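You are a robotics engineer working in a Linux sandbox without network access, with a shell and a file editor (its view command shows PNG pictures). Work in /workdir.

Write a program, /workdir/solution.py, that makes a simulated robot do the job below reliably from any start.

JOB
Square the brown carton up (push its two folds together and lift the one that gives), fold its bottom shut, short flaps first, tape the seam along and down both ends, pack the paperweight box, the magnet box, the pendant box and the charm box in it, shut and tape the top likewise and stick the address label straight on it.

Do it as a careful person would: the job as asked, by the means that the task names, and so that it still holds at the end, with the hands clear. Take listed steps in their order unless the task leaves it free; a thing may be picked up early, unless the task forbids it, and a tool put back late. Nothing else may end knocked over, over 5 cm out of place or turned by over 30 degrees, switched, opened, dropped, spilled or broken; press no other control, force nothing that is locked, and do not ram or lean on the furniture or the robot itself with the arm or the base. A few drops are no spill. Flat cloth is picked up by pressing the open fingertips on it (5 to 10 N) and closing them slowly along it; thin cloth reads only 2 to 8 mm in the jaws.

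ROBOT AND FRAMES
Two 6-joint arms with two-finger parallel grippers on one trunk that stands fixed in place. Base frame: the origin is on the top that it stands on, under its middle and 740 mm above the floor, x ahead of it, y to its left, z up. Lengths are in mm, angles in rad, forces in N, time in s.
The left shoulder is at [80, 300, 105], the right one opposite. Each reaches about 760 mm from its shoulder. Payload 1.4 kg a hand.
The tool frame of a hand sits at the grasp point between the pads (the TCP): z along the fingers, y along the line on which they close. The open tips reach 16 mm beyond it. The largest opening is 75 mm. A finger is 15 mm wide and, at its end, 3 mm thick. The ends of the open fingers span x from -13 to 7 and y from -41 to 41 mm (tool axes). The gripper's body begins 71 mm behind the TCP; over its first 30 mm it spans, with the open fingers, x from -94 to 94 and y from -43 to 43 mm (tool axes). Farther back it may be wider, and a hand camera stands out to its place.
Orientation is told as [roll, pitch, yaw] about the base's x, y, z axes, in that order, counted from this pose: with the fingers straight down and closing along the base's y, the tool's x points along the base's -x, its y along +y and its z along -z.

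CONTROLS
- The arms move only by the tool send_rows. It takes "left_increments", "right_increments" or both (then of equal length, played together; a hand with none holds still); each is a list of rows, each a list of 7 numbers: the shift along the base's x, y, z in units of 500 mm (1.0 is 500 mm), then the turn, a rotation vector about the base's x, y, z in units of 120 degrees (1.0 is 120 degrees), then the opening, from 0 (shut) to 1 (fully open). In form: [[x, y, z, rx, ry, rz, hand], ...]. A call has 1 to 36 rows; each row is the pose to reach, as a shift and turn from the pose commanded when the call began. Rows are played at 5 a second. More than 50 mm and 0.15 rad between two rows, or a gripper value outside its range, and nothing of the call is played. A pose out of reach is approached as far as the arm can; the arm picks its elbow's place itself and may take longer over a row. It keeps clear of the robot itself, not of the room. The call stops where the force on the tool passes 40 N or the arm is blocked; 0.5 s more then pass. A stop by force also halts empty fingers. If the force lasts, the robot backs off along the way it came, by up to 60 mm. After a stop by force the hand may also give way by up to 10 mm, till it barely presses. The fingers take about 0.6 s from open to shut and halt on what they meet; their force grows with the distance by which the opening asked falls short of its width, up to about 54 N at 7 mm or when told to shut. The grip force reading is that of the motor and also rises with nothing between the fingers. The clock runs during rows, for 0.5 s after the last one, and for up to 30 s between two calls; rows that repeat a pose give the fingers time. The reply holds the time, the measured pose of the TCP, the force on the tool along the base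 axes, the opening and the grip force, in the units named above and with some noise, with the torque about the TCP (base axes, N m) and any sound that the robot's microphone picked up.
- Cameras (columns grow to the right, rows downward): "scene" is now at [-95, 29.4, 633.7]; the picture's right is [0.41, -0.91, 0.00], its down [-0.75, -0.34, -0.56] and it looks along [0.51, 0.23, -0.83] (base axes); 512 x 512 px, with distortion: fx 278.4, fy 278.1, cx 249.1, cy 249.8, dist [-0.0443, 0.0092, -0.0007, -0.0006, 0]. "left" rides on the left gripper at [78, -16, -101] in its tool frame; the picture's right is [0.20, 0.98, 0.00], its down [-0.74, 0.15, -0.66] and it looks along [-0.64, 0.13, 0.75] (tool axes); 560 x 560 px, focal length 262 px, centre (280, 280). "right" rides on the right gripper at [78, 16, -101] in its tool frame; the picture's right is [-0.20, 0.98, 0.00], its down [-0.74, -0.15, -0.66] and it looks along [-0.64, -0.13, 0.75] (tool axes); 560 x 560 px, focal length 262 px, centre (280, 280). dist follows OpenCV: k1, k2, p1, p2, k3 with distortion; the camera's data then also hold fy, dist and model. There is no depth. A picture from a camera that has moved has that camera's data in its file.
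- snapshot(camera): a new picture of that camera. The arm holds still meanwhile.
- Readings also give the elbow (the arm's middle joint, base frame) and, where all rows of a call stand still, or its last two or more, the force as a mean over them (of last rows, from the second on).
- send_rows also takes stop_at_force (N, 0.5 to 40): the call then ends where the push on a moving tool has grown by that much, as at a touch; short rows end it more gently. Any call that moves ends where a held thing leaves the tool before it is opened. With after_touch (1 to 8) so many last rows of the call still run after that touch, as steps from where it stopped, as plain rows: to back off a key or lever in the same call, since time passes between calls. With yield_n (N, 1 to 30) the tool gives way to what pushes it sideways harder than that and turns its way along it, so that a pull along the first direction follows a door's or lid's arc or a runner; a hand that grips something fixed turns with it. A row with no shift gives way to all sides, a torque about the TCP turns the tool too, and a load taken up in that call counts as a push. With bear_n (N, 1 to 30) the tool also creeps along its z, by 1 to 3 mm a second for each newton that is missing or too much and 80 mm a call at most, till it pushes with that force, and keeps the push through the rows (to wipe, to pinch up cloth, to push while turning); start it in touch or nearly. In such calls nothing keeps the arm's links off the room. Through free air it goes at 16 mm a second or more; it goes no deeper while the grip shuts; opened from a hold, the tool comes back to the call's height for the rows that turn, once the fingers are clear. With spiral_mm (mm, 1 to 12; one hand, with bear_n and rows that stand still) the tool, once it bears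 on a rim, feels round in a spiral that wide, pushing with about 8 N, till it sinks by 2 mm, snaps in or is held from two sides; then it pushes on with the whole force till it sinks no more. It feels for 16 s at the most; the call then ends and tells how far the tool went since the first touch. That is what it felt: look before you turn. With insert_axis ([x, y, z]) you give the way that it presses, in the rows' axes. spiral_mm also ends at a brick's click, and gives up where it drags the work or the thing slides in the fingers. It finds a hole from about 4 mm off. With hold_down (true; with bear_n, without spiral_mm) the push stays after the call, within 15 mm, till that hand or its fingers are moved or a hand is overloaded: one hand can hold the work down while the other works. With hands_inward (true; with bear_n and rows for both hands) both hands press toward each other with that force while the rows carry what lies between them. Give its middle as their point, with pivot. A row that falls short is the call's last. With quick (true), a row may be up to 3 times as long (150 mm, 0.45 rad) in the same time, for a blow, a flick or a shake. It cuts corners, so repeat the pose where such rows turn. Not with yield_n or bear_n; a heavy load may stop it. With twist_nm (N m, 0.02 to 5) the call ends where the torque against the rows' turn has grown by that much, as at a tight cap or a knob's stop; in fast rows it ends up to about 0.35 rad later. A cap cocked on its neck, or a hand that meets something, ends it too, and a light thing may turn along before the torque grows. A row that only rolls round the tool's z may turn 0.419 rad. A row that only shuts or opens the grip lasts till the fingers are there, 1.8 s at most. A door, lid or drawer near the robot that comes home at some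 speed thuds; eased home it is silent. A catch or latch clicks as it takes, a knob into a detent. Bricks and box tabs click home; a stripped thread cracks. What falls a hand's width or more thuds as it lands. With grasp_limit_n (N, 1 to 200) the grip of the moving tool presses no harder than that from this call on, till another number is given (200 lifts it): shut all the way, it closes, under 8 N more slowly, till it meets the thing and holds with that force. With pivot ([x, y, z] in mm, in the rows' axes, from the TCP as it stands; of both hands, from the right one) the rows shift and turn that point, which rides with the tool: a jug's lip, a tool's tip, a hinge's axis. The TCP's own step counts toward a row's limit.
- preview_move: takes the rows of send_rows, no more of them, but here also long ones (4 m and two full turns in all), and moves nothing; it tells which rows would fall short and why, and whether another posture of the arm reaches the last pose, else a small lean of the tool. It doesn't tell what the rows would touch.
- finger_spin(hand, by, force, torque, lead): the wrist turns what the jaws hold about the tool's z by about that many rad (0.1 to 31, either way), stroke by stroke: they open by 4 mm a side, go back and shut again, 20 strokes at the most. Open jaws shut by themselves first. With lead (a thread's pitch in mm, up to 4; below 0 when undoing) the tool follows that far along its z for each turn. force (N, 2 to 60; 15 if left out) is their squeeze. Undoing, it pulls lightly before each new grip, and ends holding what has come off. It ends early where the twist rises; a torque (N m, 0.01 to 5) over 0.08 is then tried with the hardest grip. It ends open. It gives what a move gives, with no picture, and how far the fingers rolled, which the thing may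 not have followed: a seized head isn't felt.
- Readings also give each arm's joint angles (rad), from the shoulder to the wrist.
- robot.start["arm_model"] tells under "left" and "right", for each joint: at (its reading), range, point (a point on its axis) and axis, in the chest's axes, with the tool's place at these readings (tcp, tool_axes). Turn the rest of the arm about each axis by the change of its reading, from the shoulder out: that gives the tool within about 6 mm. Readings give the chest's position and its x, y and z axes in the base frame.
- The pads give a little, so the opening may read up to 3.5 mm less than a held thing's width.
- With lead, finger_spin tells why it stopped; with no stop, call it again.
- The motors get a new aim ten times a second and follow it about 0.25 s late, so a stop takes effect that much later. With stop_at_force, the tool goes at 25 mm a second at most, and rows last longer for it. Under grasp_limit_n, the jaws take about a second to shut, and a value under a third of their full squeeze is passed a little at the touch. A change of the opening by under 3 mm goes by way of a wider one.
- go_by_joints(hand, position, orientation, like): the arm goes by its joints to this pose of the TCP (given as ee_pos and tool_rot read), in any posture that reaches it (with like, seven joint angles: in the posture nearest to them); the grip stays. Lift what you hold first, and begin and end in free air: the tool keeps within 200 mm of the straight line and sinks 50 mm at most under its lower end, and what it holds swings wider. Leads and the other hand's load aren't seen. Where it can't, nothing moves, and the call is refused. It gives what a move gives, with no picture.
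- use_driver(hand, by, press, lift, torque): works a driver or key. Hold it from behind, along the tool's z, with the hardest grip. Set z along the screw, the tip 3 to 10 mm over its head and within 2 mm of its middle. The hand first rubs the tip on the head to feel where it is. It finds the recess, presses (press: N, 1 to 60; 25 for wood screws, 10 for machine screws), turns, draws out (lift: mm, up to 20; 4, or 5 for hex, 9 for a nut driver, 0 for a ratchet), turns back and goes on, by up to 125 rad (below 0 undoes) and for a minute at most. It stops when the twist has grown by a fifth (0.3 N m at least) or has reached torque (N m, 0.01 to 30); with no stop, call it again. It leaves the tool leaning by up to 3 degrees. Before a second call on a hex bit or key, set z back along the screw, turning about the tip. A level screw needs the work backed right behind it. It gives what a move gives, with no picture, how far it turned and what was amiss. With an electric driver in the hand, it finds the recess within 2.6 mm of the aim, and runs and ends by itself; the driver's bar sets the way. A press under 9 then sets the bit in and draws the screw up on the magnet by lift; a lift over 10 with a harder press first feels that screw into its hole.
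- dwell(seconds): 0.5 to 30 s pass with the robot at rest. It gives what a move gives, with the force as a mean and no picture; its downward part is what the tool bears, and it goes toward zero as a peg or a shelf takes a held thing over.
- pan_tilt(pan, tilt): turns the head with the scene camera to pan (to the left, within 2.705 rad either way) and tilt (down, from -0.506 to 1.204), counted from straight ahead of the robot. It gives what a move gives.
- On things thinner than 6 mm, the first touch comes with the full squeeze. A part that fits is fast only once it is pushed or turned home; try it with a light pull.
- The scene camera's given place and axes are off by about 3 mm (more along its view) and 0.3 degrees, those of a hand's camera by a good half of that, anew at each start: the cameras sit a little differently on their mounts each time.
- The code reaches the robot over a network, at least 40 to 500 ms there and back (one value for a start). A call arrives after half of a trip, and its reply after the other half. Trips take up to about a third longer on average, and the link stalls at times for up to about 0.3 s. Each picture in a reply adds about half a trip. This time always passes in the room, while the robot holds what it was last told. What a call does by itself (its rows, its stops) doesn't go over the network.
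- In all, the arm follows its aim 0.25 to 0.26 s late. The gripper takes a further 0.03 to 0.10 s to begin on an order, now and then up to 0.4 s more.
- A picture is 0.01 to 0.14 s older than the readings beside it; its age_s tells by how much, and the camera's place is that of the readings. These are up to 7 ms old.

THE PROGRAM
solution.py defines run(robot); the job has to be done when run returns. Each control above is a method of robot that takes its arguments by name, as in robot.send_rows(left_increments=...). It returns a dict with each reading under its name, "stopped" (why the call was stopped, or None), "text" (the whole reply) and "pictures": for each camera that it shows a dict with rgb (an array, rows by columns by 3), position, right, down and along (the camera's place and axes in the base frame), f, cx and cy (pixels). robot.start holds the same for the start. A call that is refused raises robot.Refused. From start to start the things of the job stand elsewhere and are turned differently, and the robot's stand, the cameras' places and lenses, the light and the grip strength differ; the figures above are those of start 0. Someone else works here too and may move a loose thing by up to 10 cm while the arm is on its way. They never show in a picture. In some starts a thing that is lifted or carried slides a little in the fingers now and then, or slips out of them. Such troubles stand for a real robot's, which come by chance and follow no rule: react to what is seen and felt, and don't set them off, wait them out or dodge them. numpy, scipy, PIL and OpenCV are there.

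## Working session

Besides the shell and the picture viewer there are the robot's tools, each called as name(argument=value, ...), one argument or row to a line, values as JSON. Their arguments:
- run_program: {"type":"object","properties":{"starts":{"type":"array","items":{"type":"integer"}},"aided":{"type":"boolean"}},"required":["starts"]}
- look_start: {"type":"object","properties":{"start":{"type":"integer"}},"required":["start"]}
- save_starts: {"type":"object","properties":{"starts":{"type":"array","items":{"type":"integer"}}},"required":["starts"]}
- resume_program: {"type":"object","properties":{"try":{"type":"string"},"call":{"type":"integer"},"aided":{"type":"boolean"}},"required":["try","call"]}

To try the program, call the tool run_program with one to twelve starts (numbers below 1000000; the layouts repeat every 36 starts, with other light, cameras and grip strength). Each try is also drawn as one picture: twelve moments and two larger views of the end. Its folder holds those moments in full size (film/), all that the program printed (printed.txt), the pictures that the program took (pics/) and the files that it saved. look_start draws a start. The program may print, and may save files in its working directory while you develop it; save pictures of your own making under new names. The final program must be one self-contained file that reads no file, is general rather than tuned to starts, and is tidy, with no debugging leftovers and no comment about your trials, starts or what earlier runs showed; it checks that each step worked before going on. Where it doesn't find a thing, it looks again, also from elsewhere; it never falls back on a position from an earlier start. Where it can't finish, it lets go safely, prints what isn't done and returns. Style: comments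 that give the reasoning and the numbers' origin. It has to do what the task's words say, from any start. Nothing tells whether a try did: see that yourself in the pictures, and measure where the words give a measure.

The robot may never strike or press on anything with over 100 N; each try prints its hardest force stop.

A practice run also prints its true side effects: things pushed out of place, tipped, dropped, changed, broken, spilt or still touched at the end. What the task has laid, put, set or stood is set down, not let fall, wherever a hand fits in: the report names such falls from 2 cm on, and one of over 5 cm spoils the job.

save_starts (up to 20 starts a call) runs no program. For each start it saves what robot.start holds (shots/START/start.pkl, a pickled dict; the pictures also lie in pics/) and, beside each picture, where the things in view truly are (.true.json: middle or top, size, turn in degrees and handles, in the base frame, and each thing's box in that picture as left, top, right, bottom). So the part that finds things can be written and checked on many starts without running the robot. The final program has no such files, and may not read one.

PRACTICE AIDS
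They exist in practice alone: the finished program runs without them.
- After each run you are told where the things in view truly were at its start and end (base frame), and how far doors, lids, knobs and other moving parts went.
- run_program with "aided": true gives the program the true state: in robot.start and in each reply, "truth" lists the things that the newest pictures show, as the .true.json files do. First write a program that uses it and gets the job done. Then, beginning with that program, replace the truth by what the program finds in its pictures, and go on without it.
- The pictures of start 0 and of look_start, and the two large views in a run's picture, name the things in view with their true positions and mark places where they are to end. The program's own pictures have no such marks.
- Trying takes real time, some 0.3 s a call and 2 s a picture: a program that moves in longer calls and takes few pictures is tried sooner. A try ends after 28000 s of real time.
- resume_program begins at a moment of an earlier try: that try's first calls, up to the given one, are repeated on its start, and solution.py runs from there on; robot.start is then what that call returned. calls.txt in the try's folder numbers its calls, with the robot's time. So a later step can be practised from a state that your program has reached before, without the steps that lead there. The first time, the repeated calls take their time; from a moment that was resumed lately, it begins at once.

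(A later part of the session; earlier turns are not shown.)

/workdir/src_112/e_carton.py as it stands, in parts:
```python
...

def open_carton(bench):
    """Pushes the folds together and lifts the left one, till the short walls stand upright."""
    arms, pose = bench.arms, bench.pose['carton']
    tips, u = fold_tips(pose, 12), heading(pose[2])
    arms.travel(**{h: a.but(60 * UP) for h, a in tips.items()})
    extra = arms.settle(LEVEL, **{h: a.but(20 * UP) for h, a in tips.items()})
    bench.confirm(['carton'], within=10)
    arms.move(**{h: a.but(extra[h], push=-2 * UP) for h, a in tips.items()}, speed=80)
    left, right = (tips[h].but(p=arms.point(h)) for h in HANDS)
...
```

View /workdir/pics/m.png

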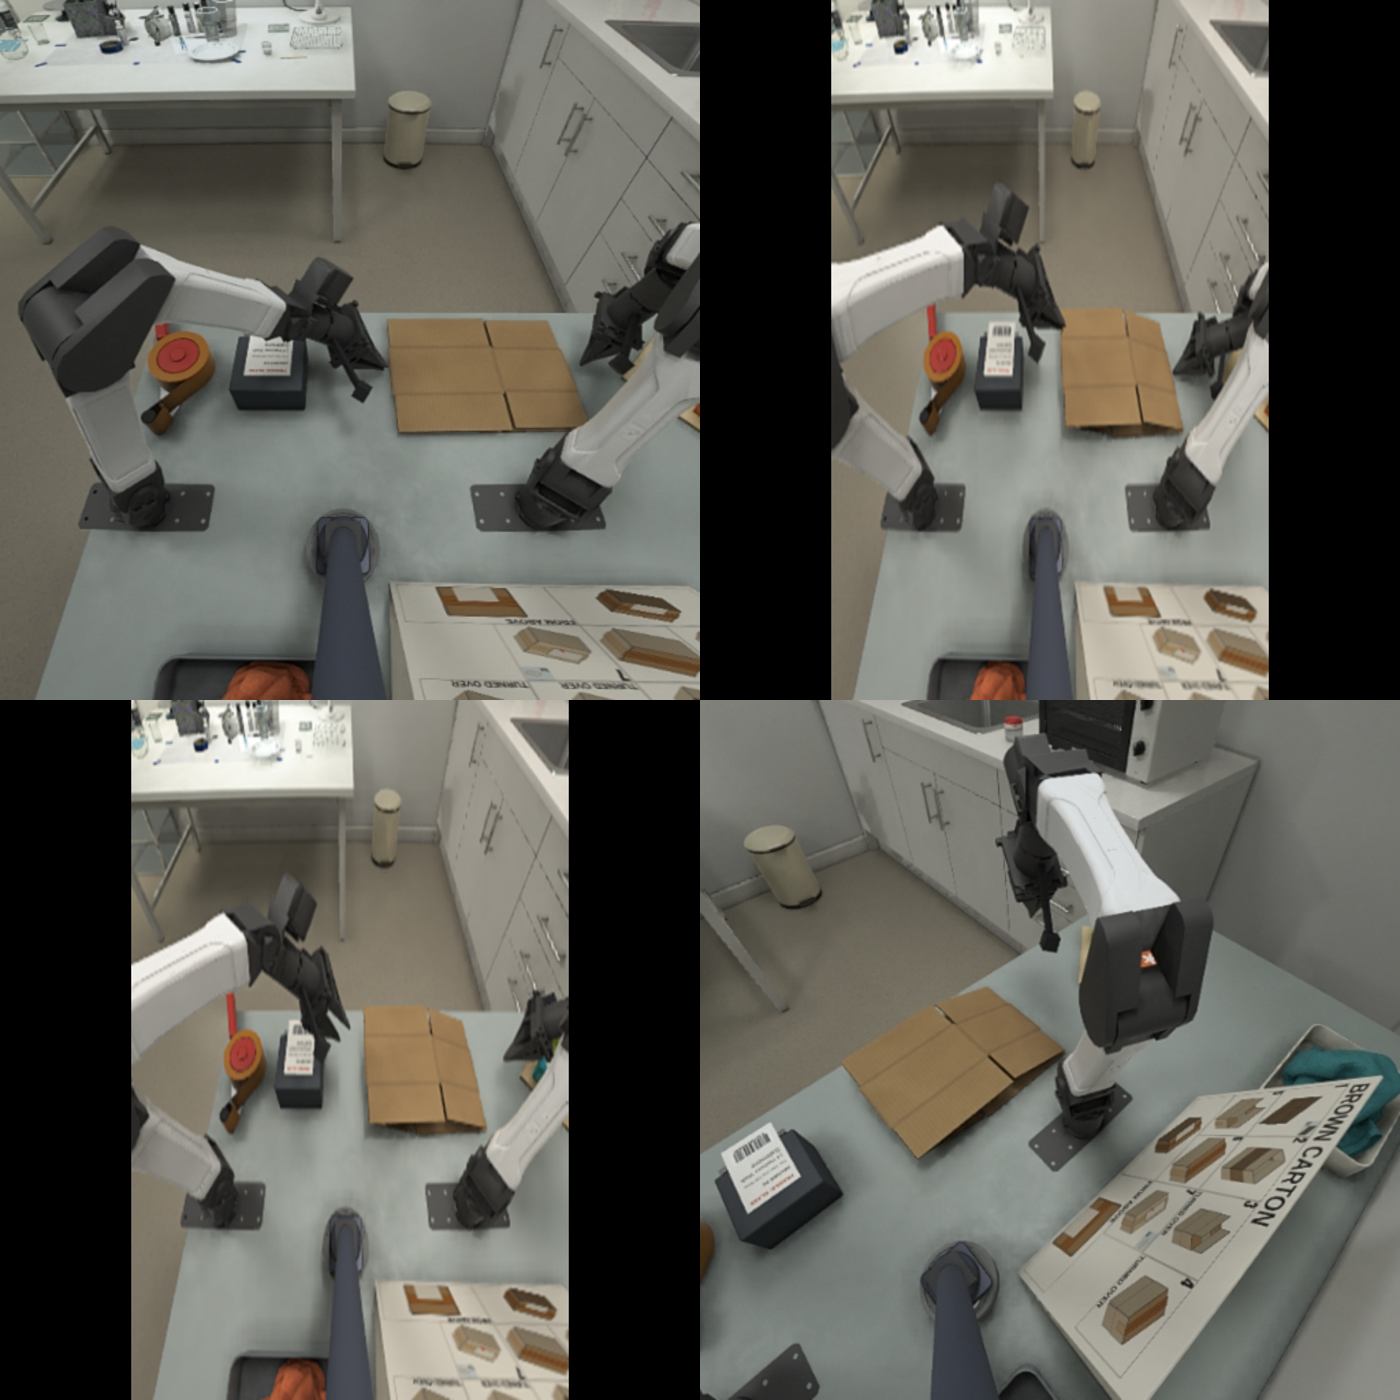

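```bash
cd /workdir; for f in runs/108_start*/log.txt runs/110_start*/log.txt; do echo $f; grep -E "open_carton|raise_walls" $f | tail -n +6 | head -9 | sed -E 's/ open_carton//; s/L \[[^]]*\] off/L/' | cut -c1-150 | tail -5; done 2>/dev/null | head -90
```

```text
runs/108_start1103/log.txt
127 173s:143 L[-3 -4 2] 1d F[-1 6 0] g5 R [278 -36 -1] off[-0 1 1] 0d F[1 -8 6] g0
128 174s:145 L[-5 -6 -1] 2d F[-0 8 -1] g5 R [278 -36 -1] off[-0 2 1] 0d F[1 -9 4] g0
129 175s:145 L[-8 -9 1] 3d F[-2 13 2] g5 R [278 -35 -1] off[-0 3 2] 1d F[-1 -14  4] g0
130 176s:148 L[-9 -8 1] 3d F[1 12 4] g6 R [281 -33  2] off[3 5 4] 1d F[1 -11 -1] g0
131 178s:152 L[-4 -3 1] 2d F[2 3 2] g6 R [281 -29  5] off[3 8 8] 3d F[2 -2 -4] g0
runs/108_start1140/log.txt
125 185s:143 L[-2 -3 1] 1d F[-1 5 0] g6 R [283 -37 -2] off[-0 1 0] 1d F[0 -8 8] g0
126 186s:145 L[-6 -5 -3] 2d F[0 8 -2] g5 R [283 -36 -2] off[-0 2 1] 0d F[0 -10  5] g0
127 187s:145 L[-7 -7 -1] 3d F[-1 11 0] g5 R [284 -35 -1] off[-0 3 1] 0d F[2 -15  5] g0
128 188s:148 L[-10 -7 -1] 3d F[-0 12 3] g5 R [284 -35 -0] off[0 3 2] 1d F[0 -12 -0] g0
129 191s:152 L[-2 -3 -1] 2d F[2 4 2] g6 R [286 -30  5] off[3 8 8] 2d F[0 -1 -2] g0
runs/108_start1177/log.txt
129 175s:143 L[-3 -5 2] 2d F[0 8 1] g6 R [278 -36 -1] off[-1 1 1] 0d F[0 -8 6] g0
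130 176s:145 L[-5 -6 -2] 2d F[0 10 -1] g6 R [278 -36 -0] off[-0 2 1] 0d F[-1 -10  4] g0
131 177s:145 L[-8 -8 1] 3d F[1 14 1] g5 R [278 -35  0] off[-1 3 2] 0d F[1 -13  5] g0
132 178s:148 L[-9 -8 1] 4d F[-1 12 3] g6 R [278 -33  2] off[-0 4 4] 1d F[1 -12  1] g0
133 180s:152 L[-3 -3 -1] 2d F[2 3 2] g6 R [281 -29  6] off[2 8 8] 3d F[0 -1 -1] g0
runs/108_start1214/log.txt
126 170s:143 L[-0 -5 2] 0d F[-2 5 -0] g6 R [300 -36 -2] off[-0 1 1] 0d F[1 -7 6] g0
127 171s:145 L[-3 -6 -3] 1d F[1 10 -1] g5 R [301 -35 -2] off[0 2 1] 0d F[1 -10  5] g0
128 172s:145 L[-5 -9 0] 2d F[-1 12 1] g5 R [301 -34 -1] off[0 3 2] 1d F[2 -13  4] g0
129 173s:148 L[-10 -8 -1] 3d F[-1 11 2] g6 R [302 -33  0] off[1 4 4] 1d F[2 -11  1] g0
130 175s:152 L[-4 -3 -3] 2d F[3 4 2] g6 R [303 -29  4] off[3 8 7] 2d F[-1 -2 -1] g0
runs/108_start1251/log.txt
124 165s:143 L[-1 -5 1] 0d F[-2 6 0] g5 R [278 -33 -2] off[-0 1 1] 0d F[0 -8 6] g0
125 166s:145 L[-3 -6 -2] 1d F[0 10 -1] g5 R [278 -32 -1] off[0 2 1] 0d F[1 -10  6] g0
126 167s:145 L[-6 -8 0] 2d F[0 12 0] g5 R [278 -31 -1] off[0 3 2] 1d F[0 -14  4] g0
127 168s:148 L[-8 -7 -2] 3d F[0 12 3] g6 R [279 -30  1] off[2 4 4] 1d F[-1 -11 -0] g0
128 170s:152 L[-2 -3 -2] 2d F[3 5 2] g6 R [280 -26  4] off[2 8 7] 2d F[0 -2 -3] g0
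runs/108_start1288/log.txt
128 169s:143 L[-2 -4 2] 1d F[-0 6 1] g5 R [285 -82 -1] off[0 2 1] 1d F[1 -7 5] g0
129 170s:145 L[-6 -6 -5] 2d F[1 9 -2] g5 R [285 -82 -1] off[1 2 1] 0d F[-0 -9 6] g0
130 171s:145 L[-8 -8 -2] 3d F[2 13 -1] g6 R [286 -81 -1] off[2 3 1] 1d F[-0 -14  5] g0
131 172s:148 L[-8 -8 -1] 3d F[2 10 2] g6 R [287 -80  1] off[3 3 3] 1d F[-0 -11 -1] g0
132 174s:152 L[-5 -3 -5] 2d F[3 2 1] g6 R [288 -76  4] off[4 7 7] 2d F[2 -2 -2] g0
runs/108_start1325/log.txt
124 192s:148 L[-7 -33 19] 9d F[-1 1 -3] g6 R [290 -371  31] off[-20 53 28] 17d F[2 -4 -0] g0
125 195s:152 L[-1 -8 -8] 1d F[1 -1 -1] g6 R [305 -200  17] off[-4 15 14] 6d F[3 -2 -0] g0
143 229s raise_walls:168 L[-1 3 4] 1d F[-1 0 -0] g30
144 231s raise_walls:168 R [312 -283  54] off[1 -3 2] 1d F[0 0 1] g0
145 232s raise_walls:169 L[-1 1 7] 1d F[0 -0 2] g30
runs/108_start1362/log.txt
125 203s:143 L[-4 -4 2] 1d F[0 10 -1] g5 R [282 -9 -3] off[0 2 1] 0d F[0 -9 7] g0
126 204s:145 L[-6 -5 -3] 2d F[0 10 -1] g5 R [283 -8 -3] off[0 2 1] 0d F[-1 -10  5] g0
127 205s:145 L[-8 -8 0] 3d F[-0 14 -0] g5 R [283 -7 -2] off[0 3 2] 1d F[-0 -13  3] g0
128 206s:148 L[-9 -8 0] 3d F[1 11 3] g6 R [284 -7 -1] off[1 4 3] 1d F[-0 -10  1] g0
129 209s:152 L[-3 -2 -0] 2d F[3 4 2] g6 R [286 -0  6] off[3 10 11] 3d F[2 -2 -1] g0
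runs/108_start1399/log.txt
127 176s:143 L[-2 -5 1] 1d F[-0 6 0] g5 R [283 -18 -1] off[-0 1 1] 1d F[3 -8 5] g0
128 177s:145 L[-3 -6 -3] 2d F[1 11 -2] g5 R [283 -18 -1] off[0 2 1] 1d F[1 -11  3] g0
129 178s:145 L[-5 -9 1] 3d F[-0 13 0] g5 R [284 -17 -0] off[1 3 2] 1d F[2 -14  3] g0
130 179s:148 L[-10 -8  1] 4d F[-0 10 3] g6 R [287 -15  3] off[4 5 5] 2d F[1 -10 -1] g0
131 182s:152 L[-3 -2 -2] 2d F[2 4 2] g6 R [286 -10  6] off[3 9 8] 3d F[1 -1 -2] g0
runs/108_start1437/log.txt
125 189s:143 L[-2 -5 2] 1d F[1 8 -0] g6 R [279 -14 -2] off[-1 1 1] 0d F[1 -7 5] g0
126 190s:145 L[-4 -6 -2] 2d F[2 9 -2] g6 R [279 -14 -1] off[-1 2 1] 0d F[1 -10  5] g0
127 191s:145 L[-7 -9 2] 3d F[2 14 -0] g5 R [279 -13 -1] off[-1 3 2] 1d F[2 -14  5] g0
128 192s:148 L[-9 -10  2] 3d F[0 13 4] g6 R [280 -12  0] off[-0 3 3] 1d F[-0 -12 -1] g0
129 195s:152 L[-4 -3 -0] 2d F[2 3 1] g6 R [281 -6  6] off[2 9 9] 3d F[0 -1 -2] g0
runs/108_start1475/log.txt
125 200s:143 L[-3 -4 1] 1d F[1 8 0] g6 R [282 -16 -2] off[0 1 1] 0d F[0 -9 7] g0
126 202s:145 L[-5 -5 -3] 2d F[-1 10 -1] g5 R [283 -16 -2] off[1 1 1] 0d F[-0 -8 6] g0
127 203s:145 L[-8 -7 0] 3d F[0 14 -0] g5 R [283 -15 -1] off[1 2 2] 0d F[0 -14  3] g0
128 204s:148 L[-10 -8  3] 4d F[0 12 4] g6 R [286 -13  2] off[4 4 5] 1d F[-0 -10 -1] g0
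129 206s:152 L[-2 -2 -0] 2d F[3 4 2] g6 R [284 -7  7] off[2 10 10] 3d F[-0 -3 -3] g0
runs/108_start1479/log.txt
152 209s:143 L[0 -3 2] 0d F[1 8 -1] g5 R [299 -239  -3] off[-2 2 0] 1d F[0 -7 6] g0
153 210s:145 L[-2 -4 -4] 1d F[-0 8 -2] g5 R [298 -237  -2] off[-2 4 1] 1d F[-1 -9 5] g0
154 210s:145 L[-3 -5 -0] 1d F[1 12 -1] g5 R [298 -236  -2] off[-3 5 1] 1d F[0 -11  4] g0
155 212s:148 L[-1 -10  5] 3d F[0 8 0] g6 R [296 -234  -1] off[-5 7 2] 2d F[-0 -7 0] g0
156 214s:152 L[-4 -0 -7] 1d F[-2 4 -2] g6 R [297 -164  2] off[-4 7 5] 3d F[4 -2 -2] g0
runs/110_start1325/log.txt
122 189s:146 L[-1 -5 4] 1d F[-1 8 -2] g5 R [308 -421  3] off[-2 2 -0] 0d F[1 -6 6] g0
123 190s:148 L[-3 -4 -4] 1d F[-0 10 -4] g5 R [306 -419  3] off[-4 5 -0] 1d F[0 -9 4] g0
124 192s:148 L[-4 -6 -1] 1d F[3 10 -1] g5 R [305 -418  3] off[-5 5 -1] 1d F[-1 -11  4] g0
125 193s:151 L[-5 -9 4] 3d F[-1 11 2] g6 R [305 -417  4] off[-5 6 1] 2d F[-1 -11  0] g0
126 196s:155 L[0 -6 -7] 1d F[2 -1 0] g6 R [305 -207  7] off[-5 7 4] 3d F[3 -4 -2] g0
```

View /workdir/runs/112_start2446/film.png

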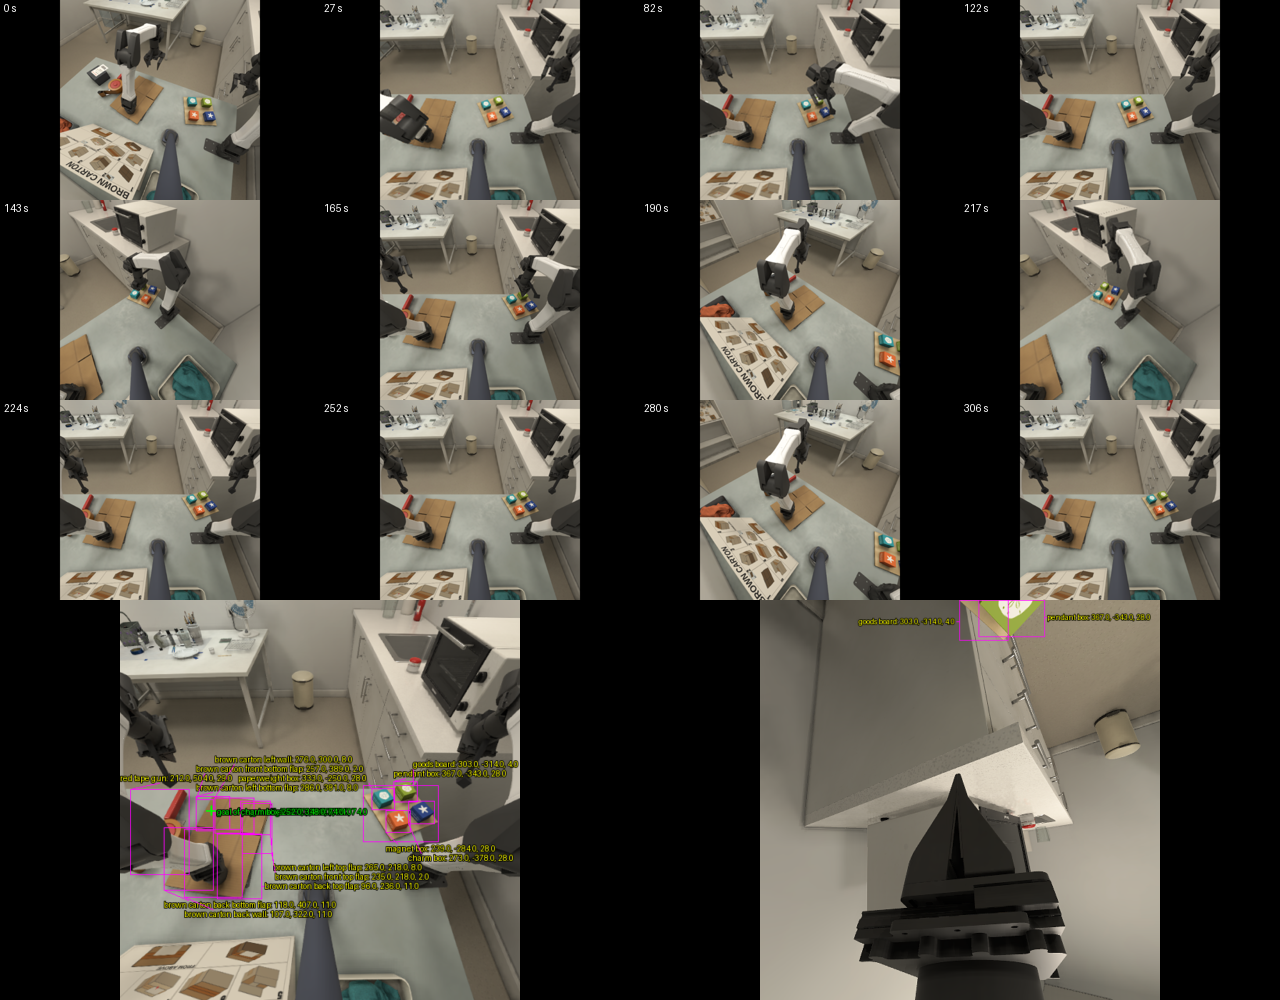

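```bash
cd /workdir; sed -n '86,$p' runs/112_start2446/calls.txt | awk '{printf "%s %s %s | ", $1,$2,substr($4,1,4)}'; echo; ls runs/112_start2446/pics | grep png | tail -n +36 | tr '\n' ' '; cat src/b_sight.py
```

```text
86 135.2 send | 87 136.3 send | 88 137.3 send | 89 138.3 send | 90 139.7 send | 91 139.9 snap | 92 140.4 snap | 93 142.3 pan_ | 94 142.6 snap | 95 143.0 snap | 96 144.9 pan_ | 97 145.1 snap | 98 148.7 send | 99 149.9 send | 100 150.9 send | 101 151.1 snap | 102 151.5 snap | 103 153.7 send | 104 155.1 send | 105 156.2 send | 106 157.2 send | 107 158.3 send | 108 159.7 send | 109 159.9 snap | 110 160.4 snap | 111 162.3 pan_ | 112 162.5 snap | 113 162.9 snap | 114 164.8 pan_ | 115 165.1 snap | 116 165.7 snap | 117 168.9 send | 118 172.8 send | 119 173.9 send | 120 175.1 send | 121 175.3 snap | 122 175.7 snap | 123 176.0 snap | 124 177.8 send | 125 179.2 send | 126 180.7 send | 127 185.7 send | 128 187.4 pan_ | 129 187.7 snap | 130 190.1 pan_ | 131 190.3 snap | 132 192.2 pan_ | 133 192.4 snap | 134 194.1 snap | 135 197.3 send | 136 202.3 send | 137 203.6 send | 138 204.7 send | 139 204.9 snap | 140 205.3 snap | 141 205.7 snap | 142 207.3 send | 143 208.7 send | 144 210.3 send | 145 215.5 send | 146 217.3 pan_ | 147 217.5 snap | 148 219.9 pan_ | 149 220.2 snap | 150 222.0 pan_ | 151 222.2 snap | 152 223.9 snap | 153 227.4 send | 154 232.8 send | 155 234.0 send | 156 234.9 send | 157 235.1 snap | 158 235.5 snap | 159 235.9 snap | 160 237.6 send | 161 238.9 send | 162 240.5 send | 163 245.5 send | 164 247.2 pan_ | 165 247.5 snap | 166 249.9 pan_ | 167 250.1 snap | 168 252.0 pan_ | 169 252.2 snap | 170 253.8 snap | 171 257.2 send | 172 262.3 send | 173 263.5 send | 174 264.4 send | 175 264.7 snap | 176 265.1 snap | 177 265.4 snap | 178 267.2 send | 179 268.5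 send | 180 270.1 send | 181 275.3 send | 182 277.0 pan_ | 183 277.3 snap | 184 279.7 pan_ | 185 279.9 snap | 186 281.8 pan_ | 187 282.0 snap | 188 283.7 snap | 189 287.0 send | 190 292.3 send | 191 293.6 send | 192 294.5 send | 193 294.7 snap | 194 295.1 snap | 195 295.5 snap | 196 297.3 send | 197 298.6 send | 198 300.2 send | 199 305.4 send | 
084_right.png 086_right.png 089_scene.png 090_scene.png 091_scene.png 092_scene.png 093_scene.png 098_scene.png 099_right.png 107_scene.png 108_scene.png 110_scene.png 111_scene.png 113_scene.png 117_scene.png 118_right.png 126_scene.png 127_scene.png 129_scene.png 130_scene.png 132_scene.png 133_scene.png 139_scene.png 140_left.png 141_right.png 148_scene.png 150_scene.png 152_scene.png 153_scene.png 159_scene.png 160_left.png 161_right.png 168_scene.png 170_scene.png 172_scene.png 173_scene.png 178_scene.png 179_left.png 180_right.png 186_scene.png 188_scene.png 190_scene.png 191_scene.png 196_scene.png 197_left.png 198_right.png 204_scene.png 206_scene.png 208_scene.png 209_scene.png 214_scene.png 215_left.png 216_right.png 

# ---------------------------------------------------------------- pictures

# A pixel's tint is log(red / green), log(blue / green), each less that of the table top in the same camera, which
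# takes out the light and the camera's cast. A colour is a direction of tint in degrees, a tolerance, and the least
# and greatest strength; the least is about half that of the pure colour, so an outline falls where the edge is.
COLOURS = {'card': (-52, 20, .22, 9), 'wood': (-57, 25, .135, .31), 'floor': (-45, 40, .06, .19),
           'red': (-3, 17, .35, 9), 'roll': (-50, 24, .2, 9), 'paperweight box': (175, 35, .27, 9),
           'magnet box': (-32, 12, .42, 9), 'pendant box': (-97, 22, .33, 9), 'charm box': (105, 35, .24, 9)}
GOODS = tuple(name for name in COLOURS if name.endswith('box'))
CIRCLE = np.array([heading(a) for a in np.arange(20) * np.pi / 10])


class Picture:
    """A picture with its camera's place; balls cover the robot as it stood."""

    def __init__(self, camera, data, balls):
        self.camera, self.balls = camera, balls
        self.log = np.log(cv2.GaussianBlur(data['rgb'].astype(np.float32), (0, 0), .6) + 4)
        self.given = np.array(data['position']), frame(data['along'], np.array(data['right']))
        self.position, self.axes = self.given
        self.focal, self.centre = vec(data['f'], data.get('fy', data['f'])), vec(data['cx'], data['cy'])
        self.distortion = np.array(data.get('dist', np.zeros(5)))
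        self.table = np.zeros(3, np.float32)        # the table top's log colour

    def distorted(self, u):
        k1, k2, p1, p2, k3 = self.distortion
        x, y, r = u[..., :1], u[..., 1:], np.minimum((u * u).sum(-1, keepdims=True), 4)
        return u * (1 + r * (k1 + r * (k2 + r * k3)) + 2 * (p1 * y + p2 * x)) + r * vec(p2, p1)

    def pixels(self, points):
        d = (points - self.position) @ self.axes
        return self.centre + self.focal * self.distorted(np.clip(d[..., :2] / np.maximum(d[..., 2:], 1e-3), -4, 4))

    def onto(self, pixels, z):
        """Where the rays of these pixels come down to the height z (far off if they don't)."""
        seen = u = ((pixels - self.centre) / self.focal).reshape(-1, 2)
        for _ in range(4):
            u = u + seen - self.distorted(u)
        rays = np.c_[u, np.ones(len(u))] @ self.axes.T
        return self.position + rays * (self.position[2] - z) / np.maximum(-rays[:, 2:], 1e-3)

    def sample(self, image, points):
        """The image's values at a grid of points; 0 where they are out of view."""
        u = (self.pixels(points) - .5).astype(np.float32)
        return cv2.remap(image.astype(np.float32), u[..., 0], u[..., 1], cv2.INTER_LINEAR)

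    def headroom(self):
        """How much lighter than the table a thing can look."""
        return np.log(255 + 4) - self.table.mean()

    def mask(self, colour):
        """How far each pixel, from 0 to 1, is of a colour."""
        log = self.log - self.table
        red, blue, light = log[..., 0] - log[..., 1], log[..., 2] - log[..., 1], log[..., 1]
        strength = np.hypot(red, blue)
        if colour == 'gun':
            return np.maximum(self.mask('red'), self.mask('roll'))
        if colour == 'table':
            return ((strength < .06) & (abs(light) < .4)).astype(np.float32)
        if colour == 'dark':
            return ((strength < .25) & (light < -.5)).astype(np.float32)
        if colour == 'white':
            # Paper is lighter than the table by 0.25, or by what a bright picture's range leaves of that. Its print
            # is closed over. The robot has white parts too.
            white = (strength < .15) & (log.mean(2) > .65 * min(.25, self.headroom()))
            white = cv2.morphologyEx(white.astype(np.float32), cv2.MORPH_CLOSE, np.ones((3, 3)))
            return np.maximum(white, holes(white)) * (1 - self.robot())
        hue, tolerance, least, most = COLOURS[colour]
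        right = (abs(wrap(np.arctan2(blue, red) - hue * DEG)) < tolerance * DEG) & (strength < most)
        mask = right * np.clip((strength / least - .75) * 2, 0, 1)
        return np.maximum(mask, holes(mask)) if colour in (*GOODS, 'card') else mask        # an emblem, a label, the goods inside

    def cover(self, parts):
        """The pixels that these convex parts cover."""
        image = np.zeros(self.log.shape[:2], np.uint8)
        for part in parts:
            if ((part - self.position) @ self.axes[:, 2]).min() > 5:
                cv2.fillConvexPoly(image, cv2.convexHull(self.pixels(part).astype(np.int32)), 1)
        return image

    def robot(self):
        """The pixels that the robot may hide; what rides with the camera needs no margin."""
        away = np.linalg.norm(self.balls[:, :3] - self.position, axis=1)
        return self.cover(b[:3] + (b[3] + 8 * (d > 180)) * CIRCLE @ frame(b[:3] - self.position, vec(.3, .5, .8)).T
                          for b, d in zip(self.balls, away) if d > b[3] + 20)


def lit_as_at(place, pictures):
    """The pictures with the table taken to be as light as it is round a place, where a lamp may shine on it. Those
    of a hand's camera are left out if that is as white as paper."""
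    ring, pictures = at(place) + np.array([r * CIRCLE for r in (110, 140, 170)]), [copy.copy(p) for p in pictures]
    for p in pictures:
        p.table = p.table + max(np.percentile(p.sample((p.log - p.table).mean(2) * (1 - p.robot()), ring), 75), 0)
    return [p for p in pictures if p.camera == 'scene' or p.headroom() > .08]


def holes(mask):
    return ndimage.binary_fill_holes(mask > .5) & (mask <= .5)


def grid(x0, x1, y0, y1, z, cell):
    """Points on a level plane, x by rows and y by columns."""
    x, y = np.meshgrid(np.arange(x0, x1, cell), np.arange(y0, y1, cell), indexing='ij')
    return np.dstack([x, y, 0 * x + z])


class View:
    """The surroundings of a shape in one picture, in cells of about cell mm, for comparing outlines."""

    def __init__(self, picture, mask, hidden, parts, cell):
        self.picture, points = picture, np.vstack(parts)
        per_mm = picture.focal[0] / norm(points.mean(0) - picture.position)
        u, margin = picture.pixels(points), (12 + 5 * cell) * per_mm
        self.corner = np.clip(u.min(0) - margin, 0, mask.shape[0] - 8).astype(int)
        end = np.clip(u.max(0) + margin, self.corner + 8, mask.shape[0]).astype(int)
        self.size = np.maximum((end - self.corner) / max(cell * per_mm, 1), 4).astype(int)
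        self.scale = self.size / (end - self.corner)
        window = np.s_[self.corner[1]:end[1], self.corner[0]:end[0]]
        self.mask, self.known = (cv2.resize(a[window].astype(np.float32), tuple(self.size), interpolation=cv2.INTER_AREA)
                                 for a in (mask, np.maximum(1 - hidden, mask)))

    def draw(self, parts):
        image = np.zeros(4 * self.size[::-1], np.uint8)         # four times as fine, for parts of a cell
        for part in parts:
            u = (self.picture.pixels(part) - self.corner) * self.scale * 4 - .5
            cv2.fillConvexPoly(image, cv2.convexHull((u * 16).astype(np.int32)), 255, shift=4)
        return cv2.resize(image, tuple(self.size), interpolation=cv2.INTER_AREA) / np.float32(255)

    def misfit(self, parts):
        return cv2.GaussianBlur(self.draw(parts) * self.known - self.mask, (0, 0), 1.1).ravel()

    def overlap(self, parts):
        """Cells that both the shape and the colour cover, and those that either does near the shape."""
        drawn = self.draw(parts)
        near = cv2.dilate(drawn, np.ones((9, 9))) > 0
        return vec(np.minimum(drawn * self.known, self.mask).sum(), np.maximum(drawn * self.known, self.mask)[near].sum())


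def fit(pictures, colour, shape, guess, steps, others=(), cells=(12, 5, 2), trust=0):
    """The numbers for which shape(numbers), a list of convex parts, best covers a colour, and the share of overlap.
    Each of steps moves the outline by about 1 mm. The robot and the other parts given may hide some of it; where
    they hide nearly all, the share tends to trust."""
    x, steps = np.array(guess, float), np.array(steps, float)
    layers = [(p, p.mask(colour) * (1 - p.cover(others)), p.robot() | p.cover(others)) for p in pictures]
    for cell in cells:
        for _ in range(10):
            views = [View(*layer, shape(x), cell) for layer in layers]

            def misfit(at):
                parts = shape(at)
                return np.concatenate([v.misfit(parts) for v in views])

            now = misfit(x)
            slopes = np.column_stack([misfit(x + d / 2) - misfit(x - d / 2) for d in np.diag(steps * cell)])
            change = np.clip(np.linalg.solve(slopes.T @ slopes + .15 * np.eye(len(x)), -slopes.T @ now), -2.5, 2.5)
            x += change * steps * cell
            if abs(change).max() < .12:
                break
    both, either = sum(v.overlap(shape(x)) for v in views)
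    return x, (both + 40 * trust) / (either + 10 + 30 * trust)


def search(pictures, z, layers, within):
    """The places and headings at which patterns, drawn round the origin, best match their colours at the height z.
    Layers holds for each colour its convex parts and those that cover them."""
    cell, half = 5, 48
    points, maps = grid(*within, z, cell), []
    for colour, _, _ in layers:
        masks = [(p, p.mask(colour)) for p in pictures]
        votes = sum(p.sample(2 * m - np.maximum(1 - p.robot(), m), points) for p, m in masks)
        maps.append(np.pad(np.clip(votes, -1, 1), half))
    yaws, scores = np.arange(60) * np.pi / 30, []
    for yaw in yaws:
        score = 0
        for votes, (_, parts, covers) in zip(maps, layers):
            pattern = np.zeros((2 * half + 1,) * 2, np.float32)
            for part, value in [(p, 1) for p in parts] + [(p, 0) for p in covers]:
                u = (part @ turn(yaw * UP).T)[:, 1::-1] / cell + half
                cv2.fillConvexPoly(pattern, cv2.convexHull(u.round().astype(np.int32)), value)
            rim = cv2.dilate(pattern, np.ones((7, 7))) - pattern        # there the colour must end
            score = score + cv2.matchTemplate(votes, pattern - rim / 2, cv2.TM_CCORR) / pattern.sum()
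        scores.append(score)
    scores, found = np.array(scores), []
    for _ in range(3):
        k, i, j = np.unravel_index(scores.argmax(), scores.shape)
        found.append(vec(*points[i, j, :2], yaws[k]))
        scores[:, max(i - 10, 0):i + 11, max(j - 10, 0):j + 11] = -9       # the next lies at least 50 mm away
    return found


# ---------------------------------------------------------------- the cameras, and the arms' true place

LANDMARK_HEIGHT = {**dict.fromkeys(GOODS, 48), 'hub': 54}


def landmarks(picture):
    """The pixels of the goods' emblems and of the tape roll's hub. Each is a hole in another colour, and so is
    wholly in view if it is found at all. Its middle is taken on its own level, not in the slanted picture."""
    found = {}
    for name, z in LANDMARK_HEIGHT.items():
        hue, tolerance, least, _ = COLOURS['roll' if name == 'hub' else name]
        log = picture.log - picture.table
        red, blue = log[..., 0] - log[..., 1], log[..., 2] - log[..., 1]
        outer = (abs(wrap(np.arctan2(blue, red) - hue * DEG)) < tolerance * DEG) & (np.hypot(red, blue) > least)
        inner = picture.mask('red') > .5 if name == 'hub' else (np.hypot(red, blue) < .2) & (log[..., 1] > 0)
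        labels, _ = ndimage.label(holes(outer))
        for k, window in enumerate(ndimage.find_objects(labels), 1):
            hole = labels[window] == k
            if hole.sum() < 12 or inner[window][hole].mean() < .4:
                continue
            points = picture.onto(np.argwhere(hole)[:, ::-1] + vec(window[1].start, window[0].start) + .5, z)
            depth = (points - picture.position) @ picture.axes[:, 2]
            area = depth ** 3 / picture.focal.prod() / (picture.position[2] - z)        # of each pixel, on that level
            middle = area @ points / area.sum()
            usual = 4400 if name == 'hub' else 650      # mm2: a disc 75 mm across; a star or a round figure
            if abs(np.log(area.sum() / usual)) < (.4 if name == 'hub' else 1.1) and middle[0] > 20 and depth.max() < 1200:
                found[name] = picture.pixels(middle)
    return found


class Eyes:
    """Takes pictures, and finds how far the cameras and the joints are from where they are read."""

    def __init__(self, arms):
        self.arms, self.pan = arms, None
        self.error = {c: np.zeros(6) for c in ('scene', *HANDS)}        # shift and turn of each camera on its mount
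        self.samples = {c: np.zeros((0, 3)) for c in self.error}        # of the table's colour in each camera
        self.mount = {}
        for h in HANDS:
            p, R = chain(h, arms.joints(h))[:2]
            position, axes = Picture(h, arms.reply['pictures'][h], None).given
            self.mount[h] = (position - p) @ R, R.T @ axes

    def turn_head(self, pan):
        if pan != self.pan:
            self.arms.call('pan_tilt', pan=float(pan), tilt=.95)        # that tilt looks at the middle of the table
            self.pan = pan

    def look(self, camera):
        data = self.arms.robot.snapshot(camera=camera)['pictures'][camera]
        picture = Picture(camera, data, np.vstack([self.arms.balls(h, self.arms.joints(h)) for h in HANDS]))
        if camera in HANDS:
            R = picture.axes @ self.mount[camera][1].T
            picture.joints = joints_for(camera, picture.position - R @ self.mount[camera][0] + self.arms.shift[camera], R)[0]
        self.place(picture)
        front, right, left = self.arms.table
        points = grid(-40, front - 20, right + 20, left - 20, 0, 12)
        seen = picture.sample(picture.log, points)[picture.sample(1 - picture.robot(), points) > .99]
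        pale = seen[(np.hypot(*(seen[:, ::2] - seen[:, 1:2]).T) < .45) & (seen[:, 1] > 4.4)]        # nor in deep shadow
        self.samples[camera] = np.vstack([self.samples[camera], pale])
        pale = self.samples[camera if len(self.samples[camera]) > 100 else 'scene']
        coolness = pale[:, 2] - pale[:, 0]          # under any cast, the table is bluer than the wood and the card on it
        picture.table = np.median(pale[abs(coolness - np.percentile(coolness, 80)) < .08], 0).astype(np.float32)
        return picture

    def place(self, picture, error=None, offset=None, shift=0.):
        """Sets a picture's camera where it truly was."""
        error = self.error[picture.camera] if error is None else error
        position, axes = picture.given
        if picture.camera in HANDS:
            offset = self.arms.offset[picture.camera] if offset is None else offset
            p, R = chain(picture.camera, picture.joints + offset)[:2]
            position, axes = p + shift + R @ self.mount[picture.camera][0], R @ self.mount[picture.camera][1]
        picture.position, picture.axes = position + axes @ error[:3], axes @ turn(error[3:])

    def look_round(self):
        pictures = []
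        for pan in (-.75, .75, 0):
            self.turn_head(pan)
            pictures.append(self.look('scene'))
        return pictures

    def viewpoints(self, hand, target, count, chance):
        """Poses, as unlike as chance makes them, in which a hand's camera sees a target beyond the fingertips."""
        arms, found = self.arms, []
        sight = frame(vec(-.35, 0, .94), X)             # in the tool frame: the upper half of the picture
        nearest = max(170, norm(target - BASE[hand]) - 480)
        fixed = arms.fixed_balls(hand)
        for _ in range(4000):
            toward = unit(chance.normal(size=3) - 1.2 * UP)
            aim = Aim(target - toward * chance.uniform(nearest, nearest + 170),
                      frame(toward, chance.normal(size=3)) @ sight.T, 75., at=self.mount[hand][0])
            q, margin = joints_for(hand, aim.p - aim.R @ aim.at, aim.R)
            if toward[2] < -.4 and margin > .12 and aim.p[2] < 480 and arms.clearances(hand, q, fixed, 75).min() > 30:
                found.append((q, aim))
                if len(found) == count:
                    break
        return found

    def tour(self, hand, targets, counts=(9, 5)):
        """Pictures of two targets from many postures of an arm, the nearer target more often."""
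        arms, chance, pictures = self.arms, np.random.default_rng(1), []
        near, far = sorted(targets, key=lambda t: norm(t - BASE[hand] * vec(1, .4, 1)))
        poses = self.viewpoints(hand, near, counts[0], chance) + self.viewpoints(hand, far, counts[1], chance)
        while poses:
            poses.sort(key=lambda pose: norm((pose[0] - arms.sent[hand]) * vec(3, 2, 2, 1, 1, 1)))
            try:
                arms.travel(**{hand: poses.pop(0)[1]})
            except Trouble:
                continue
            pictures.append(self.look(hand))
        return pictures

    def adjust(self, pictures):
        """Fits the landmarks' places, the cameras' errors, the joints' offsets and a shift of each arm's foot to
        the pictures. Each unknown is counted in its usual size: 3 mm and 0.3 degrees for the head's camera, half
        that for a hand's, 0.7 degrees for the big joints and 2 for the wrist's.
        At the home posture the readings are true to 3 mm along the table, which ties the shift to the offsets."""
        seen, home = [(p, landmarks(p)) for p in pictures], self.arms.home
        rough = {n: np.median([p.onto(f[n], z)[0] for p, f in seen if n in f], 0)
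                 for n, z in LANDMARK_HEIGHT.items() if any(n in f for _, f in seen)}
        seen = [(p, {n: u for n, u in f.items() if norm(p.onto(u, rough[n][2])[0] - rough[n]) < 130}) for p, f in seen]
        camera_size, joint_size = vec(3, 3, 3, .3 * DEG, .3 * DEG, .3 * DEG), vec(.7, .7, .7, 2, 2, 2) * DEG

        def unpack(x):
            errors = {'scene': (x[:6] * camera_size,)}
            for h, y in zip(HANDS, (x[6:21], x[21:36])):
                moved = chain(h, home[h] + y[6:12] * joint_size)[0] - chain(h, home[h])[0]
                errors[h] = y[:6] * camera_size * .6, y[6:12] * joint_size, (3 * y[12:] - moved) * vec(1, 1, 0) + y[14] * UP
            return errors, {n: p + d * vec(100, 100, 1) for (n, p), d in zip(rough.items(), x[36:].reshape(-1, 3))}

        def misses(x):
            errors, places = unpack(x)
            for p, _ in seen:
                self.place(p, *errors[p.camera])
            return np.concatenate([p.pixels(places[n]) - u for p, f in seen for n, u in f.items()])

        x = np.zeros(36 + 3 * len(rough))
        for trusted in (30, 6, 2):      # pixels; a greater miss, as of a thing moved meanwhile, counts ever less
            x = optimize.least_squares(lambda x: np.r_[trusted * np.arctan(misses(x) / trusted) / 1.2, x], x,
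                                       max_nfev=12, ftol=1e-3).x
        check(np.median(abs(misses(x))) < 1.5, 'the pictures do not agree with the readings of the arms')
        errors = unpack(x)[0]
        self.error = {c: e[0] for c, e in errors.items()}
        for h in HANDS:
            self.arms.set_offset(h, *errors[h][1:])
```

```bash
cd /workdir; cat src/c_things.py; ls -d runs/*start34 runs/*start538 runs/*start70 2>/dev/null; for d in runs/*/; do s=${d##*start}; s=${s%/}; if [ $((s % 36)) = 34 ]; then echo $d; fi; done
```

```text
# ---------------------------------------------------------------- the things

# Sizes are measured on the things. A pose is x, y and a heading, followed by whatever else of the thing can change.
LONG, SHORT, FLAP = 203., 143., 70.         # the carton from hinge to hinge, and a flap
BODY, CARD = 104., 4.                       # its height when shut, and the thickness of the card
FLAT, OPEN = 339., 241.                     # from fold to fold when flat; its height with the flaps of both ends open


def at(pose, x=0., y=0., z=0.):
    """A point given in the axes of a pose."""
    return vec(pose[0], pose[1], z) + x * heading(pose[2]) + y * heading(pose[2] + np.pi / 2)


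def flat_shape(pose):
    """The flat carton, heading from the fold that stays down to the one that gives; its bottom flaps lie to the right."""
    return [slab(pose, pose[2], FLAT, OPEN, 0, 11)]


def tube_shape(pose):
    """The opened carton on its front wall, heading as when flat; then the angle to which the short walls have risen."""
    x, z = (SHORT + CARD) * np.cos(pose[3]), (SHORT + CARD) * np.sin(pose[3])
    return [np.array([at(pose, s * (LONG + CARD) / 2 + t * x, y, t * z)
                      for s in (-1, 1) for t in (0, 1) for y in (-OPEN / 2, OPEN / 2)])]


def box_shape(pose, top):
    """The upright carton, heading along its seam; then how far the upper flaps are folded (the long ones on the left
    and the right, and the short ones), and how far it is out of square."""
    parts = [slab((0, 0), 0, 201, 141, 0, top)]         # as they look: the corners are rounded, the flaps cut back
    for s, long_angle in zip((1, -1), pose[3:5]):
        parts.append(np.array([(x, s * (70.5 - r * np.sin(long_angle)), top - 2 + r * np.cos(long_angle))
                               for x in (-96, 96) for r in (0, 73)]))
        parts.append(np.array([(s * (100.5 - r * np.sin(pose[5])), y, top - 5 + r * np.cos(pose[5]))
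                               for y in (-67, 67) for r in (0, 75)]))
    return [at(pose) + part @ np.array([heading(pose[2]), heading(pose[2] + np.pi / 2 + pose[6]), UP]) for part in parts]


def good_shape(pose):
    """One of the goods; then the height of what it stands on."""
    return [slab(pose, pose[2], 54, 54, pose[3], pose[3] + 40)]


def board_shape(pose):
    return [slab(pose, pose[2], 200, 200, 0, 8)]


# The tape gun lies on its side and heads toward its roller. Its red parts are the handle and the hub of the roll.
GUN_RED = [slab((-88, -18), 0, 130, 20, 17, 41), vec(37, 8.5, 54) + 37.5 * CIRCLE]
GUN_ROLL = np.vstack([vec(37, 8.5, z) + 54 * CIRCLE for z in (4, 54)])
GUN_TAPE = [np.array([(*end, z) for end in ends for z in (5, 53)]) for ends in (((80, 47), (118, -26)), ((118, -26), (155, -48)))]
GUN_GRIP, GUN_ROLLER, ROLLER_RADIUS = vec(-40, -18, 29), vec(141, -50, 29), 12.5


def gun_shape(pose, parts=GUN_RED):
    return [at(pose) + part @ turn(pose[2] * UP).T for part in parts]


def gun_bulk(pose):
    return gun_shape(pose, GUN_RED + [GUN_ROLL, slab((125, -35), 0, 58, 56, 2, 56)])


def fallen_gun(pose, edge):
    """The coloured parts, lying (edge 0) or standing on the handle's end and the roller (1) or the roll (-1)."""
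    nose_up, height = {0: (0, 29), 1: (7, 46), -1: (21, 48)}[edge]
    R = turn(-nose_up * DEG * Y) @ turn(edge * np.pi / 2 * X)
    return gun_shape(pose, [(part - 29 * UP) @ R.T + height * UP for part in (GUN_RED[0], GUN_ROLL, *GUN_TAPE)])


LABEL_LENGTH, LABEL_WIDTH, FEEDER_TOP = 114., 76., 75.


def label_shape(pose, z=FEEDER_TOP):
    """The label, heading toward the end that stands out over the feeder."""
    return [slab(pose, pose[2], LABEL_LENGTH, LABEL_WIDTH, z, z + .3)]


def feeder_shape(pose):
    return [slab(at(pose, -26), pose[2], 118, 120, 0, FEEDER_TOP)]


def label_bulk(pose):
    return label_shape(pose) + feeder_shape(pose)


class Kind:
    """How a thing is recognised: the colour and shape that are compared, the change of each of the pose's numbers
    that moves its outline by 1 mm, the turn after which it looks the same, and all that it fills."""

    def __init__(self, colour, shape, steps, symmetry, bulk=None, least=.7, cells=(12, 5, 2)):
        self.colour, self.shape, self.steps, self.symmetry = colour, shape, (1, 1, *steps), symmetry
        self.bulk, self.least, self.cells = bulk or (lambda pose: [np.vstack(shape(pose))]), least, cells


ON_FLAPS = BODY + FLAP
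KINDS = {'flat': Kind('card', flat_shape, (.006,), np.pi, least=.8),
         'tube': Kind('card', tube_shape, (.006, .008), np.pi, least=.85),
         'upturned': Kind('card', lambda pose: box_shape(pose, ON_FLAPS), (.008, .02, .02, .02, .012), np.pi, least=.85),
         'upright': Kind('card', lambda pose: box_shape(pose, BODY), (.008, .02, .02, .02, .012), np.pi, least=.85),
         'gun': Kind('red', gun_shape, (.008,), 2 * np.pi, gun_bulk, least=.55),
         'label': Kind('white', label_shape, (.02,), 2 * np.pi, label_bulk, least=.7, cells=(8, 4, 2)),
         'board': Kind('wood', board_shape, (.008,), np.pi / 2, least=.55),
         **{name: Kind(name, good_shape, (.03, 0), np.pi / 2, least=.5, cells=(8, 4, 2)) for name in GOODS}}


def table_edges(pictures):
    """The table's front, right and left edge: where, going outward, grey gives way to the floor's beige."""
    points = grid(0, 800, -1000, 1000, 0, 5)
    votes = np.clip(sum(p.sample((p.mask('table') - 2 * p.mask('floor')) * (1 - p.robot()), points) for p in pictures), -2, 1)
    front = 5 * np.cumsum(votes[:, 130:270].sum(1)).argmax()
    across = votes[:front // 5].sum(0)
    return front, -5 * np.cumsum(across[200::-1]).argmax(), 5 * np.cumsum(across[200:]).argmax()


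def slot_side(pictures, pose):
    """1 if the flat carton heads as its pose says, -1 if the other way. The slots between the flaps of its upper
    layer are dark lines that lie 30 mm from the middle, toward the fold that stays down."""
    depth = np.zeros(2)
    for p in pictures:
        light, known = p.log[..., 1], (1 - p.robot())
        for k, side in enumerate((-30, 30)):
            for y in (-85, 85):
                points = np.array([[at(pose, side + dx, y + dy, 10) for dx in range(-16, 17)] for dy in range(-24, 25, 3)])
                if p.sample(known, points).min() > .99:
                    profile = p.sample(light, points).mean(0)
                    depth[k] = max(depth[k], min(profile[:6].mean(), profile[-6:].mean()) - profile.min())
    return 1 if depth[0] >= depth[1] else -1
runs/080_start34
runs/088_start34
runs/080_start34/
runs/088_start34/
runs/112_start2446/
```

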